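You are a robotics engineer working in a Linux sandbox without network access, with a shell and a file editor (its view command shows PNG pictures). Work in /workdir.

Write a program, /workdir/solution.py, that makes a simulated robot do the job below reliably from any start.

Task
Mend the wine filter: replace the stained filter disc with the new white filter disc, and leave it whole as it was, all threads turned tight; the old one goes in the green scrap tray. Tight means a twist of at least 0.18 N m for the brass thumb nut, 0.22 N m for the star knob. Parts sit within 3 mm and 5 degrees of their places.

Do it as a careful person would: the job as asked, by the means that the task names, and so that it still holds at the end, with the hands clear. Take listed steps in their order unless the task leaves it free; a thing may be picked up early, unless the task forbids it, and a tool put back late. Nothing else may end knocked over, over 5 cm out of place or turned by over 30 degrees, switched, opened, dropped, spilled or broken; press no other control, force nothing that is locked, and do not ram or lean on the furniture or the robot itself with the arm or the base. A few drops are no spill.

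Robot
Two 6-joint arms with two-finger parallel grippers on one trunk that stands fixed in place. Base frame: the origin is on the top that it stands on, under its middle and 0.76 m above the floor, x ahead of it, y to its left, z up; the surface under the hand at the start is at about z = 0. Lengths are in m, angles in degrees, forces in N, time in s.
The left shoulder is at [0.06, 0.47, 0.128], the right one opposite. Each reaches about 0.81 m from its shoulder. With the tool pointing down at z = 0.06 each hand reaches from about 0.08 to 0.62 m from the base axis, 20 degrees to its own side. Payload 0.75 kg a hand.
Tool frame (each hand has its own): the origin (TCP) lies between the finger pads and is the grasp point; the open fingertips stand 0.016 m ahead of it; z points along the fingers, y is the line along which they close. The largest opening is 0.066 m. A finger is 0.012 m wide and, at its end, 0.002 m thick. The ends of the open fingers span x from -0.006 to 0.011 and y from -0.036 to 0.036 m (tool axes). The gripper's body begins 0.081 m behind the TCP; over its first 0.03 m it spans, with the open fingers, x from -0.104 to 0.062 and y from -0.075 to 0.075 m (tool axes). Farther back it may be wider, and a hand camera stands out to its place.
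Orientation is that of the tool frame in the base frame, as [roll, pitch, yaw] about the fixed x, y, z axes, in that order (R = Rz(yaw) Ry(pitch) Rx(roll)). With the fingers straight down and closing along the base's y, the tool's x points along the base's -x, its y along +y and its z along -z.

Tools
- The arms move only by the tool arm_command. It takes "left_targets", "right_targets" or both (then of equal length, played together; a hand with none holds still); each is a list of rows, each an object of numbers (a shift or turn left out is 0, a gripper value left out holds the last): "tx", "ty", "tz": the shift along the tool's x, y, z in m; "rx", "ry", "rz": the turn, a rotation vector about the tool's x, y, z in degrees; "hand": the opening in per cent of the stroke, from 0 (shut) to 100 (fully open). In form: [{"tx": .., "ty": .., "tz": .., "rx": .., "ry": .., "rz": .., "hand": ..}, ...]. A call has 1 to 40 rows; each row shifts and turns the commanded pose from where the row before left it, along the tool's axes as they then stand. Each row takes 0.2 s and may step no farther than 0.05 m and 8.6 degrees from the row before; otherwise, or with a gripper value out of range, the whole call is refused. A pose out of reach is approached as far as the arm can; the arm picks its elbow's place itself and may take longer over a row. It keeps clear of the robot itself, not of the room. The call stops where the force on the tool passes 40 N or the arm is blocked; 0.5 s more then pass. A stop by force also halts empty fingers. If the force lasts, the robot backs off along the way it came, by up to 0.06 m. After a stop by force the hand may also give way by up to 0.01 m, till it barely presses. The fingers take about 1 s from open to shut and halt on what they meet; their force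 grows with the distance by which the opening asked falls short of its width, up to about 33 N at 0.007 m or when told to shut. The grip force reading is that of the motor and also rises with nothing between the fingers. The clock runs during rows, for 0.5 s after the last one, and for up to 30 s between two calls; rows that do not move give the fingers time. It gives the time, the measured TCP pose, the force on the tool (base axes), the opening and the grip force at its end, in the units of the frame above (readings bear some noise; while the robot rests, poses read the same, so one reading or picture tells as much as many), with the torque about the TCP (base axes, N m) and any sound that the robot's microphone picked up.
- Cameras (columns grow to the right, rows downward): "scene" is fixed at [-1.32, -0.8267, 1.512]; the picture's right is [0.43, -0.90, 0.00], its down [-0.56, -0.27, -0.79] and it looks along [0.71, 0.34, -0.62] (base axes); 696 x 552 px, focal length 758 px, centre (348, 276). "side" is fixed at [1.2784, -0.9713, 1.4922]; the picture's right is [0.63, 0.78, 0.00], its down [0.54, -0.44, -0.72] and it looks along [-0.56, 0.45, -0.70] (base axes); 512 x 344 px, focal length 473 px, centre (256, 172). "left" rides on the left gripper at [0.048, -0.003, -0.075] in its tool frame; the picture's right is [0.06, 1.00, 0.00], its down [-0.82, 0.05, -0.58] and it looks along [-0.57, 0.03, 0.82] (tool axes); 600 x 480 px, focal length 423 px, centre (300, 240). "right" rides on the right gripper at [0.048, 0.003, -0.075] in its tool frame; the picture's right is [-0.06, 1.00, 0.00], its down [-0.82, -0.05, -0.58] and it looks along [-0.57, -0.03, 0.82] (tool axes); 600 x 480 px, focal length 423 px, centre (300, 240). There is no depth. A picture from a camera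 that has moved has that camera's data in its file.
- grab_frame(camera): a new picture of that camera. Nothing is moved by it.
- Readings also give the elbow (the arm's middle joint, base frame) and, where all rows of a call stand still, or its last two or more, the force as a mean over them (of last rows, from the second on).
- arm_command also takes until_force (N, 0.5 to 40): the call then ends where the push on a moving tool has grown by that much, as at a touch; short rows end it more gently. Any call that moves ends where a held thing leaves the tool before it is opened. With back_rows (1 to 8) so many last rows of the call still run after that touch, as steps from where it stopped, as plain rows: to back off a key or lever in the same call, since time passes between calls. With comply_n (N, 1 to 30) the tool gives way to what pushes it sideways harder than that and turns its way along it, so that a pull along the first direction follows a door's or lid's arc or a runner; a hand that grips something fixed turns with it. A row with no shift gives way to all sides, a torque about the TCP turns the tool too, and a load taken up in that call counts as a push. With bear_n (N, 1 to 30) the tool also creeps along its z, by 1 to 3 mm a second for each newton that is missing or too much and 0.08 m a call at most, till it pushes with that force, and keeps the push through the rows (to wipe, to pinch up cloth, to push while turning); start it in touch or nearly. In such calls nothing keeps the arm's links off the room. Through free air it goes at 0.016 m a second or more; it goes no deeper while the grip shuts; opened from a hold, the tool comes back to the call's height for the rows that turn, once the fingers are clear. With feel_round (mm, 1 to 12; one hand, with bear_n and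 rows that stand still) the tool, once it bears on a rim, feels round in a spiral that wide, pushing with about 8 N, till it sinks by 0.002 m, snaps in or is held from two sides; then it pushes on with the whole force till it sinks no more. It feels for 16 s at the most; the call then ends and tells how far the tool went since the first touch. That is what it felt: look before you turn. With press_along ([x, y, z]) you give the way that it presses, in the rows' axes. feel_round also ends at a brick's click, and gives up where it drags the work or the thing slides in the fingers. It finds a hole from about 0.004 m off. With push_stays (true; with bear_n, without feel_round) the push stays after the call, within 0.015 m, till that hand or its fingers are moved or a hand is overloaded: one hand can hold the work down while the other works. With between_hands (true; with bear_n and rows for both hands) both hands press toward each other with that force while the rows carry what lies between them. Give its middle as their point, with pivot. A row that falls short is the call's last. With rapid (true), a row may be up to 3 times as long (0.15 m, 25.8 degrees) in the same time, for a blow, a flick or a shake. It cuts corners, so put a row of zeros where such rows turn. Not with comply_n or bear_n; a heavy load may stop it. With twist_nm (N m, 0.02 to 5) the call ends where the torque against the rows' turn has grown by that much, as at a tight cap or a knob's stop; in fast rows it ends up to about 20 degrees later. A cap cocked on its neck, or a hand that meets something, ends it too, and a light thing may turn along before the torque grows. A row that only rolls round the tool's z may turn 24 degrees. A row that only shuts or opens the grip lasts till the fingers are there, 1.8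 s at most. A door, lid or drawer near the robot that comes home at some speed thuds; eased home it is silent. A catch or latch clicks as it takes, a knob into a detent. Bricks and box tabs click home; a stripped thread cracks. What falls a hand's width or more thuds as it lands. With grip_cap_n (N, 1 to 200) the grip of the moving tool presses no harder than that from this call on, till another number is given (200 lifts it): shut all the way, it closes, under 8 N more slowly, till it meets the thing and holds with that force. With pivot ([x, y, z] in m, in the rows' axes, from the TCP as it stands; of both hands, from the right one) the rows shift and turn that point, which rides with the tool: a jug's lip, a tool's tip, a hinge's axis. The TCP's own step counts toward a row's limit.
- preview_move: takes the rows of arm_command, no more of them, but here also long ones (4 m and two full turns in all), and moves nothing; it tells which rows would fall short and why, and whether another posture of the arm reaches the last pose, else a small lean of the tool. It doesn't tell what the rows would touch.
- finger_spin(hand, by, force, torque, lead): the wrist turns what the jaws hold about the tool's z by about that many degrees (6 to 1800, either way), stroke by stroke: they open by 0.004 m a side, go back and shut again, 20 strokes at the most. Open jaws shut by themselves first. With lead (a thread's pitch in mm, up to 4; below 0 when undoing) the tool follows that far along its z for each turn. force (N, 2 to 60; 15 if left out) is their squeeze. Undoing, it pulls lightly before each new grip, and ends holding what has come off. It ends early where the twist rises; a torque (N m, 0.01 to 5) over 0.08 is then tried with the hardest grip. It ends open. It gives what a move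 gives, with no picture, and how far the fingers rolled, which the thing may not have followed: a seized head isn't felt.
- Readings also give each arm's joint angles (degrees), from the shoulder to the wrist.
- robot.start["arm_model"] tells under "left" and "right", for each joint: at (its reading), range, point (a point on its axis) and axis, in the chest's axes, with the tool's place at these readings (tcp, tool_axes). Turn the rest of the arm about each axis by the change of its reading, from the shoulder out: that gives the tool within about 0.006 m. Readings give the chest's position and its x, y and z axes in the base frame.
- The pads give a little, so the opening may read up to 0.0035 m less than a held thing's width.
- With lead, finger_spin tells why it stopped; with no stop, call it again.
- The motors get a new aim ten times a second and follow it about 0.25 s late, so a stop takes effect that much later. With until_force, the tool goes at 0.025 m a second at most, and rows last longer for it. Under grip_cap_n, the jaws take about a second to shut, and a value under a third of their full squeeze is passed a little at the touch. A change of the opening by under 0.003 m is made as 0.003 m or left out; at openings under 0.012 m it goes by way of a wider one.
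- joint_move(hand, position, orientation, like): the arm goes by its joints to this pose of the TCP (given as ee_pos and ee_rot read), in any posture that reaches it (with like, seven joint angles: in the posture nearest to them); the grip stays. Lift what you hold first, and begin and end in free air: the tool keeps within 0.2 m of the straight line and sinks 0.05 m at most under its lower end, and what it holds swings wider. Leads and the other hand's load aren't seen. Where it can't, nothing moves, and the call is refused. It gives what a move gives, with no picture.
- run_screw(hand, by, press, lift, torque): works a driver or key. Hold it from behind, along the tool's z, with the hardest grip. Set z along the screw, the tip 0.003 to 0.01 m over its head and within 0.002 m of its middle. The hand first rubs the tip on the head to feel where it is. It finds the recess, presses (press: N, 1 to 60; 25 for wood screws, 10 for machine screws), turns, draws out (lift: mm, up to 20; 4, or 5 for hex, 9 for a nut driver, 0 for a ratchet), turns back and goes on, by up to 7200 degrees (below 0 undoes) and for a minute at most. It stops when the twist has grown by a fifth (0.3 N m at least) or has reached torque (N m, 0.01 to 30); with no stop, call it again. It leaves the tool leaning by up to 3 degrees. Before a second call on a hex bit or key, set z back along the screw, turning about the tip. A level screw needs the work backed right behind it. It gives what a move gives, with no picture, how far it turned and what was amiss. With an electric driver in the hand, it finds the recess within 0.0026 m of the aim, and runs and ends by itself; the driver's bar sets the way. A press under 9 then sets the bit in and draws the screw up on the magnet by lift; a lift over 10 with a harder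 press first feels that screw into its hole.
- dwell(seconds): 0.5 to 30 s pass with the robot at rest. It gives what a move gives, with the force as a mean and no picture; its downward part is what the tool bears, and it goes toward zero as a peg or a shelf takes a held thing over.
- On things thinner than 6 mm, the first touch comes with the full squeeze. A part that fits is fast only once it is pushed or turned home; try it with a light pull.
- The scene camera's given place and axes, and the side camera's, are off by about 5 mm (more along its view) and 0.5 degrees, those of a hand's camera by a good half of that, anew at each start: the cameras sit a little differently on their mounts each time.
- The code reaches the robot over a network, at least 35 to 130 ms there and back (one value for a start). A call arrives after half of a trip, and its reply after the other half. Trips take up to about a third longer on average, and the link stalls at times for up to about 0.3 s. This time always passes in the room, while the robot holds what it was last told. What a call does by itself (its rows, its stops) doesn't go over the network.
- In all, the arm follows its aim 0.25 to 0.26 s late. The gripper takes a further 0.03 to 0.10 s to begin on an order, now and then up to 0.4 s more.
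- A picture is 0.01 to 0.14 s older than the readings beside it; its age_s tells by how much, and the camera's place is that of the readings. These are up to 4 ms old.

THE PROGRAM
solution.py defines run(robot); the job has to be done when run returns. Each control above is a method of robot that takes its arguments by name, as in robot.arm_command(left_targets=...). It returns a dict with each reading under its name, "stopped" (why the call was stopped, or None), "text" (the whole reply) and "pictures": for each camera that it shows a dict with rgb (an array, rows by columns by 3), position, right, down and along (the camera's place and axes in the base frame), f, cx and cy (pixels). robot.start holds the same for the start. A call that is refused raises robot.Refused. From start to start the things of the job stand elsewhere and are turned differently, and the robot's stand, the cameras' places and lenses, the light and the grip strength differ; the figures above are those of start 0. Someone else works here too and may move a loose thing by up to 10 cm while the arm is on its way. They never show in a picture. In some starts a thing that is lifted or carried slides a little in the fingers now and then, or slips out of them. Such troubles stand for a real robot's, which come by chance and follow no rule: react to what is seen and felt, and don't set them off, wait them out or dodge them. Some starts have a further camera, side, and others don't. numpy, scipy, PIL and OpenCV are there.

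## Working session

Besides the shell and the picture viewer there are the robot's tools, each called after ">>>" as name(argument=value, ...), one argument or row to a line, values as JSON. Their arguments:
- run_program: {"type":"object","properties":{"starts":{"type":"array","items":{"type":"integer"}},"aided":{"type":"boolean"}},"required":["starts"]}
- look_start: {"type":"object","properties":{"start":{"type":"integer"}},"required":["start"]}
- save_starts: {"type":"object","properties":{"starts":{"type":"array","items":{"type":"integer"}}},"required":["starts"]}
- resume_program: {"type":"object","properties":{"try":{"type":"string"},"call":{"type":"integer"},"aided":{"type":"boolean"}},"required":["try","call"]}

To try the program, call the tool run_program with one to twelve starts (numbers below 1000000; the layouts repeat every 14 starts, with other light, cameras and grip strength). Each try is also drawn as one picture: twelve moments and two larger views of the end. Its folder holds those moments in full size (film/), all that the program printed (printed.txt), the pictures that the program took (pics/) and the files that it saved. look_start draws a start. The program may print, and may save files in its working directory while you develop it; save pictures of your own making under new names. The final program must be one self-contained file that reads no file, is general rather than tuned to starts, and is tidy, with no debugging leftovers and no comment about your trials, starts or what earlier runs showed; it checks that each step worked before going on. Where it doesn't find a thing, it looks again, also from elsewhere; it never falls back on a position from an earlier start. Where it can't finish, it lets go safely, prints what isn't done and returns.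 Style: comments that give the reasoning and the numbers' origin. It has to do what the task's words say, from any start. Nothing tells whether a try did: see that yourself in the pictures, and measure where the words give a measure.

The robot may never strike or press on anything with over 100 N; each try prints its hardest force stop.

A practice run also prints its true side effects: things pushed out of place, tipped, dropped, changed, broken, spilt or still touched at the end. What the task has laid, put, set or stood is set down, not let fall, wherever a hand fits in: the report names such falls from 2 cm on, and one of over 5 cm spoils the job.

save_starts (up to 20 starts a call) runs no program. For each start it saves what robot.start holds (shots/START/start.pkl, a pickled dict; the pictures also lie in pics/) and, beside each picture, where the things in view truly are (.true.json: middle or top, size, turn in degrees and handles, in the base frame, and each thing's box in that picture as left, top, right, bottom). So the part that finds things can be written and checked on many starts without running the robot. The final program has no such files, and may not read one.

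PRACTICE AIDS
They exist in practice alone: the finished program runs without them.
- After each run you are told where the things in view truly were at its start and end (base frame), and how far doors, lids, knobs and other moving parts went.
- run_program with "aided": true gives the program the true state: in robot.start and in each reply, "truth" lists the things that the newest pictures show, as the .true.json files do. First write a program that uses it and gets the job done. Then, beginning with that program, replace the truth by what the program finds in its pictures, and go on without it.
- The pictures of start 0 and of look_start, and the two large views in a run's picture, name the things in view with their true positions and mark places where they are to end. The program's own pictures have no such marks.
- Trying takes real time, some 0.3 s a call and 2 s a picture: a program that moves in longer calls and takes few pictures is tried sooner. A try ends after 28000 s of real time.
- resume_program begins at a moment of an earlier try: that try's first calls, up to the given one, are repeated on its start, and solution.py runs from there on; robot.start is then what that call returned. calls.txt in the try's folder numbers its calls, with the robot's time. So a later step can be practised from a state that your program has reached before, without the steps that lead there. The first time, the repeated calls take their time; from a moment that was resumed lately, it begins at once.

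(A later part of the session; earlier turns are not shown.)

```bash
cd /workdir && ls && cat core_v.py
```

```text
__pycache__
an1.py
an2.py
an3.py
an4.py
an5.py
an6.py
an7.py
an8.py
core_a.py
core_v.py
dev.py
ex1.py
ex2.py
fit0.py
fit1.py
hook.py
mont.py
pics
runs
shots
solution.py
start0
v
vz.py
import numpy as np
import cv2
from scipy.optimize import least_squares
from scipy.spatial.transform import Rotation

UP = np.array([0.0, 0.0, 1.0])
RAD = np.pi / 180


def turn(vector):
    """Rotation matrix of a rotation vector (radians)."""
    return cv2.Rodrigues(np.asarray(vector, float))[0]


def turn_of(matrix):
    """Rotation vector (radians) of a rotation matrix."""
    return Rotation.from_matrix(matrix).as_rotvec()


def upright(heading):
    """Tool axes with the fingers straight down and the camera looking toward heading."""
    return turn(UP * heading) @ np.diag([-1.0, 1.0, -1.0])


def unit(vector):
    return vector / np.linalg.norm(vector, axis=-1, keepdims=True)


def sample(image, pixels):
    """Bilinear values of an image at an (n, m, 2) array of pixel places."""
    return cv2.remap(image, pixels.astype(np.float32), None, cv2.INTER_LINEAR,
                     borderMode=cv2.BORDER_REPLICATE)


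class View:
    def __init__(self, picture, table_colour, axes, place, hidden=None):
        self.f, self.centre = picture["f"], np.array([picture["cx"] - 0.5, picture["cy"] - 0.5])
        self.axes, self.place = axes, place
        self.raw = picture["rgb"]
        rgb = cv2.GaussianBlur(picture["rgb"].astype(np.float32), (0, 0), 0.7) / table_colour.astype(np.float32)
        soft = np.log(cv2.GaussianBlur(rgb, (0, 0), 0.8) + 0.08)
        red, green, blue = cv2.split(soft)
        self.channel = {
            "colour": rgb,
            "light": rgb.mean(axis=2),
            "warm": red - blue,
            "cream": (rgb[..., 0] + rgb[..., 1]) / 2 - 0.75 * rgb[..., 2],
            "red": red - green,
            "green": green - np.maximum(red, blue),
        }
        self.free = np.ones(rgb.shape[:2], np.float32)
        if hidden is not None:
            self.free[hidden] = 0
        self.free[:3] = self.free[-3:] = self.free[:, :3] = self.free[:, -3:] = 0

    def project(self, points):
        local = (points - self.place) @ self.axes
        return self.centre + self.f * local[..., :2] / np.maximum(local[..., 2:], 1e-3)

    def from_above(self, middle, reach, cell):
        """Pixel places of a level square grid about middle: rows along x, columns along y."""
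        steps = np.arange(-round(reach / cell), round(reach / cell) + 1) * cell
        grid = np.stack(np.meshgrid(steps, steps, [0.0], indexing="ij"), axis=-1)[:, :, 0]
        return self.project(middle + grid), steps

    def edges(self, pixels, normals, channel, sign, width):
        """The strongest edge within width pixels along each normal: its offset and its step."""
        along = np.arange(-width - 1.5, width + 1.6, 0.5)
        places = pixels[:, None] + along[None, :, None] * normals[:, None]
        profile = sample(self.channel[channel], places)
        step = profile[:, 4:] - profile[:, :-4]
        if sign:
            step = sign * step
        else:
            step = np.abs(step) if step.ndim == 2 else np.sqrt((step ** 2).mean(axis=2))
        along = along[2:-2]
        free = sample(self.free, places)[:, 2:-2] > 0.99
        best = np.argmax((step * free * (1 - 0.4 * (along / width) ** 2))[:, 1:-1], axis=1) + 1
        rows = np.arange(len(best))
        before, peak, after = (step[rows, best + k] for k in (-1, 0, 1))
        offset = along[best] + 0.25 * np.clip((before - after) / np.minimum(before - 2 * peak + after, -1e-6), -2, 2)
        return offset, peak * free[rows, best], free[:, len(along) // 2]


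class Ring:
    """An edge round a part's axis. half: +1 only the side toward the camera, -1 only the far side."""

    def __init__(self, radius, height, channel, sign, half=0, step=0.04, coarse=False, lobes=0.0):
        self.radius, self.height, self.channel, self.sign = radius, height, channel, sign
        self.half, self.step, self.coarse = half, step, coarse
        angle = np.arange(0, 2 * np.pi, 2 * np.pi / int(np.clip(radius * 3000, 36, 96)))
        radii = radius + lobes * np.cos(6 * angle)
        self.points = np.c_[radii * np.cos(angle), radii * np.sin(angle), np.full(len(angle), height)]
        self.outward = unit(np.cross(np.roll(self.points, -1, 0) - np.roll(self.points, 1, 0), UP))


def search(view, rings, middle, reach, cell=0.001, blur=1.5):
    """Scores of upright parts on a grid about middle."""
    total = 0
    rings = [ring for ring in rings if ring.coarse]
    for ring in rings:
        pad = int(ring.radius / cell) + 3
        pixels, steps = view.from_above(middle + UP * ring.height, (round(reach / cell) + pad) * cell, cell)
        plane = cv2.GaussianBlur(sample(view.channel[ring.channel], pixels), (0, 0), blur)
        free = cv2.erode(sample(view.free, pixels), np.ones((5, 5)))
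        slope = [np.gradient(plane, axis=k) * blur * 2.5 for k in (0, 1)]
        size = np.hypot(*slope)
        slope = [s * free / np.maximum(size, 2 * ring.step) for s in slope]
        kernels = np.zeros((3, 2 * pad + 1, 2 * pad + 1), np.float32)
        angle = np.linspace(0, 2 * np.pi, 240, endpoint=False)
        out = np.c_[np.cos(angle), np.sin(angle)]
        if ring.half:
            out = out[ring.half * out @ (view.place - middle)[:2] > 0]
        i, j = np.round(pad + out * ring.radius / cell).astype(int).T
        if ring.sign:
            fields, weights = slope, ring.sign * out
        else:
            fields = [slope[0] ** 2 - slope[1] ** 2, 2 * slope[0] * slope[1]]
            weights = np.c_[out[:, 0] ** 2 - out[:, 1] ** 2, 2 * out[:, 0] * out[:, 1]]
        for k in (0, 1):
            np.add.at(kernels[k], (i, j), weights[:, k] / len(out))
            total = total + cv2.matchTemplate(fields[k].astype(np.float32), kernels[k], cv2.TM_CCORR)
    i, j = np.unravel_index(np.argmax(total), total.shape)
    return middle + np.array([steps[i + pad], steps[j + pad], 0]), total[i, j] / len(rings)


def refine(view, rings, place, axes, give, widths=(8, 5, 3, 2, 2)):
    """give: how far (m) the part may lie above or below place, and how far (rad) it may lean."""
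    first_place, first_axes = place, axes
    for width in widths:
        found, visible = [], 0
        for ring in (ring for ring in rings if ring.coarse or width <= 3):
            points = place + ring.points @ axes.T
            outward = ring.outward @ axes.T
            pixels = view.project(points)
            tangent = view.project(points + 1e-4 * np.cross(axes[:, 2], outward)) - pixels
            normals = unit(np.c_[tangent[:, 1], -tangent[:, 0]])
            normals *= np.sign(((view.project(points + 1e-4 * outward) - pixels) * normals).sum(1))[:, None]
            offset, step, free = view.edges(pixels, normals, ring.channel, ring.sign, width)
            if ring.half:
                free &= ring.half * ((view.place - points) * outward).sum(1) > 0
            use = free & (step > ring.step)
            visible += free.sum()
            found.append((ring.points[use], (pixels + offset[:, None] * normals)[use], normals[use]))
        points, pixels, normals = (np.concatenate(column) for column in zip(*found))
        if len(points) < 12:
            return place, axes, 0.0, 0

        def misses(x):
            moved = view.project(place + x[:3] + points @ (turn(x[3:]) @ axes).T)
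            return ((moved - pixels) * normals).sum(1)

        for _ in range(4):
            miss = misses(np.zeros(6))
            slope = np.array([(misses(1e-5 * e) - miss) / 1e-5 for e in np.eye(6)]).T
            weight = 0.25 / (1 + (miss / max(0.5, width / 4)) ** 2)
            prior = 1 / np.array([0.02, 0.02, give[0], give[1], give[1], 0.3]) ** 2
            drift = np.r_[0, 0, place[2] - first_place[2], np.cross(first_axes[:, 2], axes[:, 2])[:2], 0]
            x = -np.linalg.solve(slope.T @ (slope * weight[:, None]) + np.diag(prior),
                                 slope.T @ (weight * miss) + prior * drift)
            place, axes = place + x[:3], turn(x[3:]) @ axes
    hits = (np.abs(misses(np.zeros(6))) < 1.0).sum()
    view.debug = (pixels, misses(np.zeros(6)))
    return place, axes, hits / max(visible, 1), hits
```

```bash
cd /workdir && cat core_a.py && cat hook.py && cat ex1.py && cat ex2.py
```

```text
from core_v import *

class Failed(Exception):
    pass

DISC = [Ring(0.0475, -0.0166, "cream", -1, -1, coarse=True), Ring(0.0475, -0.0157, "cream", -1, 1, coarse=True),
        Ring(0.015, 0, "cream", 1, -1, coarse=True), Ring(0.015, -0.0166, "cream", 1, 1, coarse=True),
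        Ring(0.05, -0.0157, "colour", 0, -1)]


def finger_edges(opening):
    """Three straight edges of each finger's outline in the tool frame: points, and a way off the finger."""
    along = np.linspace(0, 1, 20)[:, None]
    for side in (-1, 1):
        y = side * opening / 2
        yield np.array([0.0070, y, 0.016]) + along * [-0.007, 0, 0], side
        yield np.array([-0.0014, y, 0.016]) + (0.003 + 0.037 * along) * [-0.355, side * 0.10, -1], side
        yield np.array([0.0084, y + side * 0.0021, 0.016]) + (0.003 + 0.02 * along) * [0.20, side * 0.435, -1], -side


class Arm:
    def __init__(self, robot, side):
        self.robot, self.side = robot, side
        start = robot.start
        model = start["arm_model"][side]
        self.live = [j for j, axis in enumerate(model["axis"]) if any(axis)]
        chest = np.array(start["chest position"])
        self.joint_axes = unit(np.array(model["axis"])[self.live])
        self.joint_points = np.array(model["point"])[self.live] + chest
        self.q_model = np.array(model["at"])[self.live] * RAD
        self.limits = np.array(model["range"])[self.live] * RAD
        u, _, v = np.linalg.svd(np.array(model["tool_axes"]).T)
        self.model_axes, self.model_tcp = u @ v, np.array(model["tcp"]) + chest
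        self.shoulder = self.joint_points[1]
        self.errors = np.zeros(14)
        self.sightings = []
        self.take(start)
        self.q_told = self.q.copy()
        self.lag, self.play, self.last_way = np.zeros(6), np.array([0.25, 0.35, 0.45, 0.25, 0.25, 0.25]) * RAD, np.zeros(6)
        picture = start["pictures"][side]
        axes = self.fk(self.q)[1]
        u, _, v = np.linalg.svd(axes.T @ np.array([picture["right"], picture["down"], picture["along"]]).T)
        self.camera_axes = u @ v
        self.camera_place = axes.T @ (picture["position"] - self.fk(self.q)[0])
        self.finger_marks = None
        self.table_colour = table_colour(picture['rgb'])

    def fk(self, q):
        """TCP, tool axes and Jacobian at joint angles q."""
        axes, shift, ways, points = np.eye(3), np.zeros(3), [], []
        for way, point, angle in zip(self.joint_axes, self.joint_points, q - self.q_model):
            ways.append(axes @ way)
            points.append(axes @ point + shift)
            step = turn(way * angle)
            axes, shift = axes @ step, shift + axes @ (point - step @ point)
        tcp = axes @ self.model_tcp + shift
        return tcp, axes @ self.model_axes, np.r_[np.cross(ways, tcp - np.array(points)).T, np.array(ways).T]

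    def ik(self, tcp, axes, q):
        for _ in range(40):
            now, now_axes, jacobian = self.fk(q)
            miss = np.r_[tcp - now, turn_of(axes @ now_axes.T)]
            if np.abs(miss).max() < 2e-5:
                return q
            step = np.linalg.solve(jacobian.T @ jacobian + 1e-6 * np.eye(6), jacobian.T @ miss)
            q = q + step * min(1, 0.3 / np.abs(step).max())
        return None

    def take(self, reply):
        self.reply = reply
        q = np.array(reply[self.side + "_joint angles"])[self.live] * RAD
        axes = Rotation.from_euler("xyz", reply[self.side + "_ee_rot"], degrees=True).as_matrix()
        fine = self.ik(np.array(reply[self.side + "_ee_pos"]), axes, q)
        self.q = q if fine is None else fine
        self.opening = reply[self.side + "_grip_width"]
        return reply

    def pose(self, q=None, errors=None):
        q, errors = self.q if q is None else q, self.errors if errors is None else errors
        tcp, axes, _ = self.fk(q + errors[:6])
        return tcp + errors[6:9], axes

    def mount(self, errors):
        return self.camera_place + errors[9:12], turn([errors[12], errors[13], 0]) @ self.camera_axes

    def camera(self, q=None, errors=None):
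        tcp, axes = self.pose(q, errors)
        place, own_axes = self.mount(self.errors if errors is None else errors)
        return tcp + axes @ place, axes @ own_axes

    def joints_for(self, tcp, axes, near):
        q = self.ik(tcp - self.errors[6:9], axes, near + self.errors[:6])
        if q is None:
            return None
        q = q - self.errors[:6]
        return q if np.all((q > self.limits[:, 0] + 2 * RAD) & (q < self.limits[:, 1] - 2 * RAD)) else None

    def mark_fingers(self, picture):
        view = View(picture, np.full(3, 120.0), None, None)
        view.channel["light"] = np.minimum(view.channel["colour"].max(axis=2), 1)
        errors = self.errors.copy()
        for width in (30, 20, 10, 4, 2):
            view.place, view.axes = self.mount(errors)
            marks = []
            for points, sign in finger_edges(self.opening):
                pixels = view.project(points)
                tangent = unit(pixels[-1] - pixels[0])
                normals = np.tile([-tangent[1], tangent[0]], (len(points), 1))
                offset, step, free = view.edges(pixels, normals, "light", sign, width)
                use = step > 0.1
                marks.append((points[use], (pixels + offset[:, None] * normals)[use], normals[use]))
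            self.finger_marks = view, *(np.concatenate(column) for column in zip(*marks))
            errors[9:12] = least_squares(lambda x: self.finger_misses(np.r_[errors[:9], x, errors[12:]]), errors[9:12],
                                         loss="cauchy", f_scale=max(0.5, width / 5), x_scale=1e-3).x
        self.errors = errors
        return (np.abs(self.finger_misses(errors)) < 1.5).sum()

    def finger_misses(self, errors):
        view, points, pixels, normals = self.finger_marks
        view.place, view.axes = self.mount(errors)
        return ((view.project(points) - pixels) * normals).sum(1)

    def calibrate(self):
        """sightings: (q, name, place in camera, axis in camera)"""
        names = sorted({s[1] for s in self.sightings})
        spread = np.r_[np.array([3, 2, 2, 5, 3, 5]) * RAD, [0.01] * 3, [0.004] * 3, [0.3 * RAD] * 2]

        def misses(x):
            errors, out = x[:14], []
            for q, name, place, axis in self.sightings:
                camera, axes = self.camera(q, errors)
                target = x[14 + 3 * names.index(name):][:3]
                off = place - (target - camera) @ axes
                depth = off @ unit(place)
                out += [(off - 0.6 * depth * unit(place)) / 0.0004, (axes @ axis)[:2] / (0.25 * RAD),
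                        (self.pose(q, errors)[0] - self.fk(q)[0]) / (0.008 * len(self.sightings) ** 0.5)]
            return np.concatenate(out + [errors / spread, self.finger_misses(errors) / 3])

        seen = {name: self.camera(q)[0] + self.camera(q)[1] @ place for q, name, place, _ in self.sightings}
        first = np.r_[self.errors, np.concatenate([seen[name] for name in names])]
        x = least_squares(misses, first, x_scale=np.r_[spread, [0.01] * (len(first) - 14)], max_nfev=8).x
        fit = least_squares(misses, x, loss="soft_l1", x_scale=np.r_[spread, [0.01] * (len(first) - 14)], max_nfev=6)
        self.errors = fit.x[:14]
        self.calib_fun = fit.fun
        return {name: fit.x[14 + 3 * k:17 + 3 * k] for k, name in enumerate(names)}

    # motion
    def say(self, *a):
        with open("dbg.txt", "a") as f:
            print(self.side[0], "%.1f" % self.reply["t"], *a, file=f)

    def send(self, told, hand=None, still=1, **options):
        tcp, axes, _ = self.fk(self.q_told)
        rows = []
        for q in told:
            next_tcp, next_axes, _ = self.fk(q)
            step = np.r_[axes.T @ (next_tcp - tcp), turn_of(axes.T @ next_axes) / RAD]
            rows.append(dict(zip(("tx", "ty", "tz", "rx", "ry", "rz"), map(float, step))))
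            tcp, axes, self.q_told = next_tcp, next_axes, q
        rows += [{} for _ in range(still)]
        if hand is not None:
            rows[0]["hand"] = hand
        for k in range(0, len(rows), 40):
            reply = self.take(self.robot.arm_command(**{self.side + "_targets": rows[k:k + 40]}, **options))
            if reply["stopped"] or "out of reach" in reply["text"]:
                self.say("REBASE", reply["stopped"], extra(reply))
                self.rebase()
                break
        return reply

    def rebase(self):
        self.q_told = self.q + self.lag
        self.last_way[:] = 0

    def follow(self, path, learn=False, **options):
        """Run through wanted joint angles, each told with the lead that its friction needs."""
        before, lead, way, told = self.q, self.q_told - self.q, np.zeros(6), []
        last = before
        for q in path:
            moves = np.abs(q - last) > 0.02 * RAD
            way = np.where(moves, np.sign(q - last), way)
            lead = np.where(moves, self.lag + way * self.play, lead)
            last = np.where(moves, q, last)
            told.append(last + lead)
        reply = self.send(told, **options)
        if reply["stopped"]:
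            return reply
        lead = self.q_told - self.q
        if learn:
            moved = (self.q - before) * way > 0.04 * RAD
            edge = moved | ((way != 0) & (way * (lead - self.lag) > self.play))
            turned = edge & (way == -self.last_way)
            width = way * (lead - (self.lag - way * self.play))
            self.play = np.where(turned, np.clip(width / 2, 0.1 * RAD, 1.2 * RAD), self.play)
            self.lag = np.where(edge, lead - way * self.play, self.lag)
            self.last_way = np.where(edge, way, self.last_way)
        else:
            self.last_way[:] = 0
        return reply

    def path_to(self, tcp, axes, step, start=None):
        q = self.q if start is None else start
        now, now_axes = self.pose(q)
        goal = self.joints_for(tcp, axes, q)
        spin = turn_of(now_axes.T @ axes)
        count = int(max(1, np.ceil(np.linalg.norm(tcp - now) / step), np.ceil(np.linalg.norm(spin) / (6.5 * RAD))))
        path = []
        for k in range(1, count + 1):
            q = self.joints_for(now + (tcp - now) * k / count, now_axes @ turn(spin * k / count), q)
            if q is None:
                raise Failed("out of reach")
            path.append(q)
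        return path

    def move(self, tcp, axes, step=0.025, **options):
        reply = self.follow(self.path_to(tcp, axes, step), learn=step < 0.006, **options)
        self.say("move", (tcp * 1000).round(1), "miss", ((self.pose()[0] - tcp) * 1000).round(1), (turn_of(self.pose()[1] @ axes.T) / RAD).round(1), "F", reply[self.side + "_force"])
        return reply

    def settle(self, tcp, axes, within=0.0005, tries=7):
        for _ in range(tries):
            now, now_axes = self.pose()
            lean = turn_of(axes @ now_axes.T)
            self.say("  settle", ((now - tcp) * 1000).round(1), (lean / RAD).round(1), "lag", (self.lag / RAD).round(2), "play", (self.play / RAD).round(2))
            level = np.linalg.norm(lean[:2]) < 0.5 * RAD and abs(lean[2]) < 2 * RAD
            if level and np.linalg.norm((tcp - now) * [1, 1, 0.6]) < within:
                return True
            jacobian = self.fk(self.q + self.errors[:6])[2]
            if level:
                step = np.r_[np.linalg.solve(jacobian[:3, :3], tcp - now), 0, 0, 0]
            else:
                step = np.linalg.solve(jacobian, np.r_[tcp - now, lean])
                step[3:] *= np.abs(step[3:]) > 0.15 * RAD
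            self.follow([self.q + step], learn=True)
        return False

    def grip(self, hand, still=0, **options):
        reply = self.send([], hand=hand, still=1 + still, **options)
        self.say("grip", hand, self.opening, reply[self.side + "_finger_force"], extra(reply))
        return reply

    def spin(self, **options):
        before = self.pose()[0]
        reply = self.take(self.robot.finger_spin(hand=self.side, **options))
        self.rebase()
        self.say("spin", options, ((self.pose()[0] - before) * 1000).round(1), (self.q / RAD).round(1), self.opening, reply["stopped"], extra(reply))
        return reply

    def look(self):
        reply = self.robot.grab_frame(camera=self.side)
        self.truth = reply.get("truth")
        picture = reply["pictures"][self.side]
        place, axes = self.camera()
        view = View(picture, self.table_colour, axes, place, self.hidden(picture))
        view.q = self.q
        return view

    def hidden(self, picture):
        view = self.finger_marks[0]
        view.place, view.axes = self.mount(self.errors)
        mask = np.zeros(picture["rgb"].shape[:2], np.uint8)
        for side in (-1, 1):
            y = side * self.opening / 2
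            outline = [[-0.0014, y, 0.016], [0.0084, y, 0.016], [0.0084, y + side * 0.0021, 0.016],
                       [0.0204, y + side * 0.0282, -0.044], [0.0204, y + side * 0.03, -0.058], [-0.027, y + side * 0.03, -0.058],
                       [-0.027, y + side * 0.0072, -0.056]]
            cv2.fillPoly(mask, [np.round(view.project(np.array(outline))).astype(np.int32)], 1)
        return cv2.dilate(mask, np.ones((9, 9))) > 0


def extra(r):
    return [l for l in r["text"].split("\n") if not l.startswith(("t:", "left_", "right_", "chest", "head", "left joints", "right joints"))]


def table_colour(rgb):
    pixels = rgb[::4, ::4].reshape(-1, 3).astype(float) + 1
    pixels = pixels[pixels.mean(axis=1) > 80]
    cool = pixels[:, 2] / pixels[:, 0]
    return np.median(pixels[cool > np.median(cool)], axis=0)
import pickle, numpy as np
np.set_printoptions(suppress=True, precision=4, linewidth=250)
class Proxy:
    def __init__(s, robot):
        s._r = robot; s.start = robot.start; s.Refused = robot.Refused; s.log = [('start', {}, robot.start)]
    def __getattr__(s, name):
        def call(**kw):
            r = getattr(s._r, name)(**kw); s.log.append((name, kw, r)); return r
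        return call
    def save(s): pickle.dump(s.log, open('log.pkl', 'wb'))
def parts(truth):
    return [(t['name'].split()[0], t['centre'], t['tilt'], t['yaw']) for t in truth or [] if any(k in t['name'] for k in ('knob', 'nut', 'dome', 'filter disc'))]
from core_a import *
from hook import *
KNOB=[Ring(0.0195,-0.002,'light',1,-1,coarse=True,lobes=0.0017,step=0.08),Ring(0.0195,-0.014,'light',1,1,coarse=True,lobes=0.0017,step=0.08)]
def heading_of(arm,p): return np.arctan2(*(p-arm.shoulder)[1::-1])
def calibrate(arm,c,views):
    for dx,dy,z in views:
        h=np.arctan2(-dy,-dx); arm.move(np.r_[c[0]+dx,c[1]+dy,z],upright(h)); v=arm.look()
        c0,sc=search(v,DISC,c,0.06,0.002); c1,ax,q,n=refine(v,DISC,c0,np.eye(3),(0.02,0.2),(14,10,6,3,2,2))
        arm.sightings.append((arm.q,'new',(c1-v.place)@v.axes,ax[:,2]@v.axes)); c=arm.calibrate()['new']; arm.say('cal',sc,q,n,c,arm.errors[:6]/RAD)
    return c
def setup(robot):
    T={t['name']:np.array(t.get('centre',[0,0,0])) for t in robot.start['truth']}
    L,Rr=Arm(robot,'left'),Arm(robot,'right')
    for a in (L,Rr): a.say(a.mark_fingers(robot.start['pictures'][a.side]))
    Rr.move(np.array([0.2,-0.35,0.3]),upright(0))
    b=T['disc board']*[1,1,0]+[0,0,0.042]; f=T['star knob']
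    c=calibrate(L,b,[(-0.08,0,0.25),(0,0.09,0.2),(-0.05,0.04,0.12),(-0.1,-0.03,0.2),(0.06,-0.08,0.2),(-0.02,-0.15,0.22),(-0.025,-0.2,0.2)])
    return L,Rr,c,f+[0,0,0.013]+(c-b)
def find_knob(L,k,reach=0.03):
    v=L.look(); c0,sc=search(v,KNOB,k,reach,0.001)
    best=max((refine(v,KNOB,c0,turn(UP*a*RAD),(0.0002,0.001)) for a in range(0,60,15)),key=lambda r:r[3])
    L.say('knob',best[0],turn_of(best[1])/RAD,best[2:],sc); return best[0],turn_of(best[1])[2]
def run0(robot):
    L,Rr,c,k=setup(robot)
    h=0
    L.move(k+[0,0,0.05],upright(h)); k,ph=find_knob(L,k)
    h0=heading_of(L,k); h=ph+np.round((h0+60*RAD-ph)/(60*RAD))*60*RAD
    A=upright(h)
    L.move(k+[0,0,0.035],A); L.settle(k+[0,0,0.03],A); k,ph=find_knob(L,k)
    L.move(k+[0,0,0.02],A,0.004); L.settle(k+[0,0,0.02],A)
    L.move(k+[0,0,0.004],A,0.004); L.settle(k+[0,0,0.004],A); L.look()
    L.grip(0); L.say(L.pose()[0]-k); L.look(); L.say(parts(L.truth))
    pickle.dump((L.errors,c,k,h),open('cal.pkl','wb'))
    for i in range(4):
        r=L.spin(by=-360,lead=-1.5); L.look(); L.say(parts(L.truth), L.pose()[0]-k)
        if L.opening<0.042 and r['left_finger_force']>5: break
def run(robot):
    robot=Proxy(robot)
    try: run0(robot)
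    finally: robot.save()
from ex1 import *
def run0(robot):
    L,Rr=Arm(robot,'left'),Arm(robot,'right')
    Rr.move(np.array([0.2,-0.35,0.3]),upright(0))
    L.move(np.array([0.245,-0.007,0.215]),upright(-0.5)); L.move(np.array([0.245,-0.007,0.195]),upright(-0.5))
    out=[]
    for j in (0,1,2,4):
        for s,n in ((1,10),(-1,16),(1,6)):
            for k in range(n):
                q=L.q_told.copy(); q[j]+=s*0.2*RAD; L.send([q]); out.append((j,L.q_told.copy(),L.q.copy(),L.reply['left_force']))
    L.take(robot.dwell(seconds=3)); out.append((9,L.q_told.copy(),L.q.copy(),L.reply['left_force']))
    pickle.dump(out,open('fr.pkl','wb'))
def run(robot):
    robot=Proxy(robot)
    try: run0(robot)
    finally: robot.save()
```

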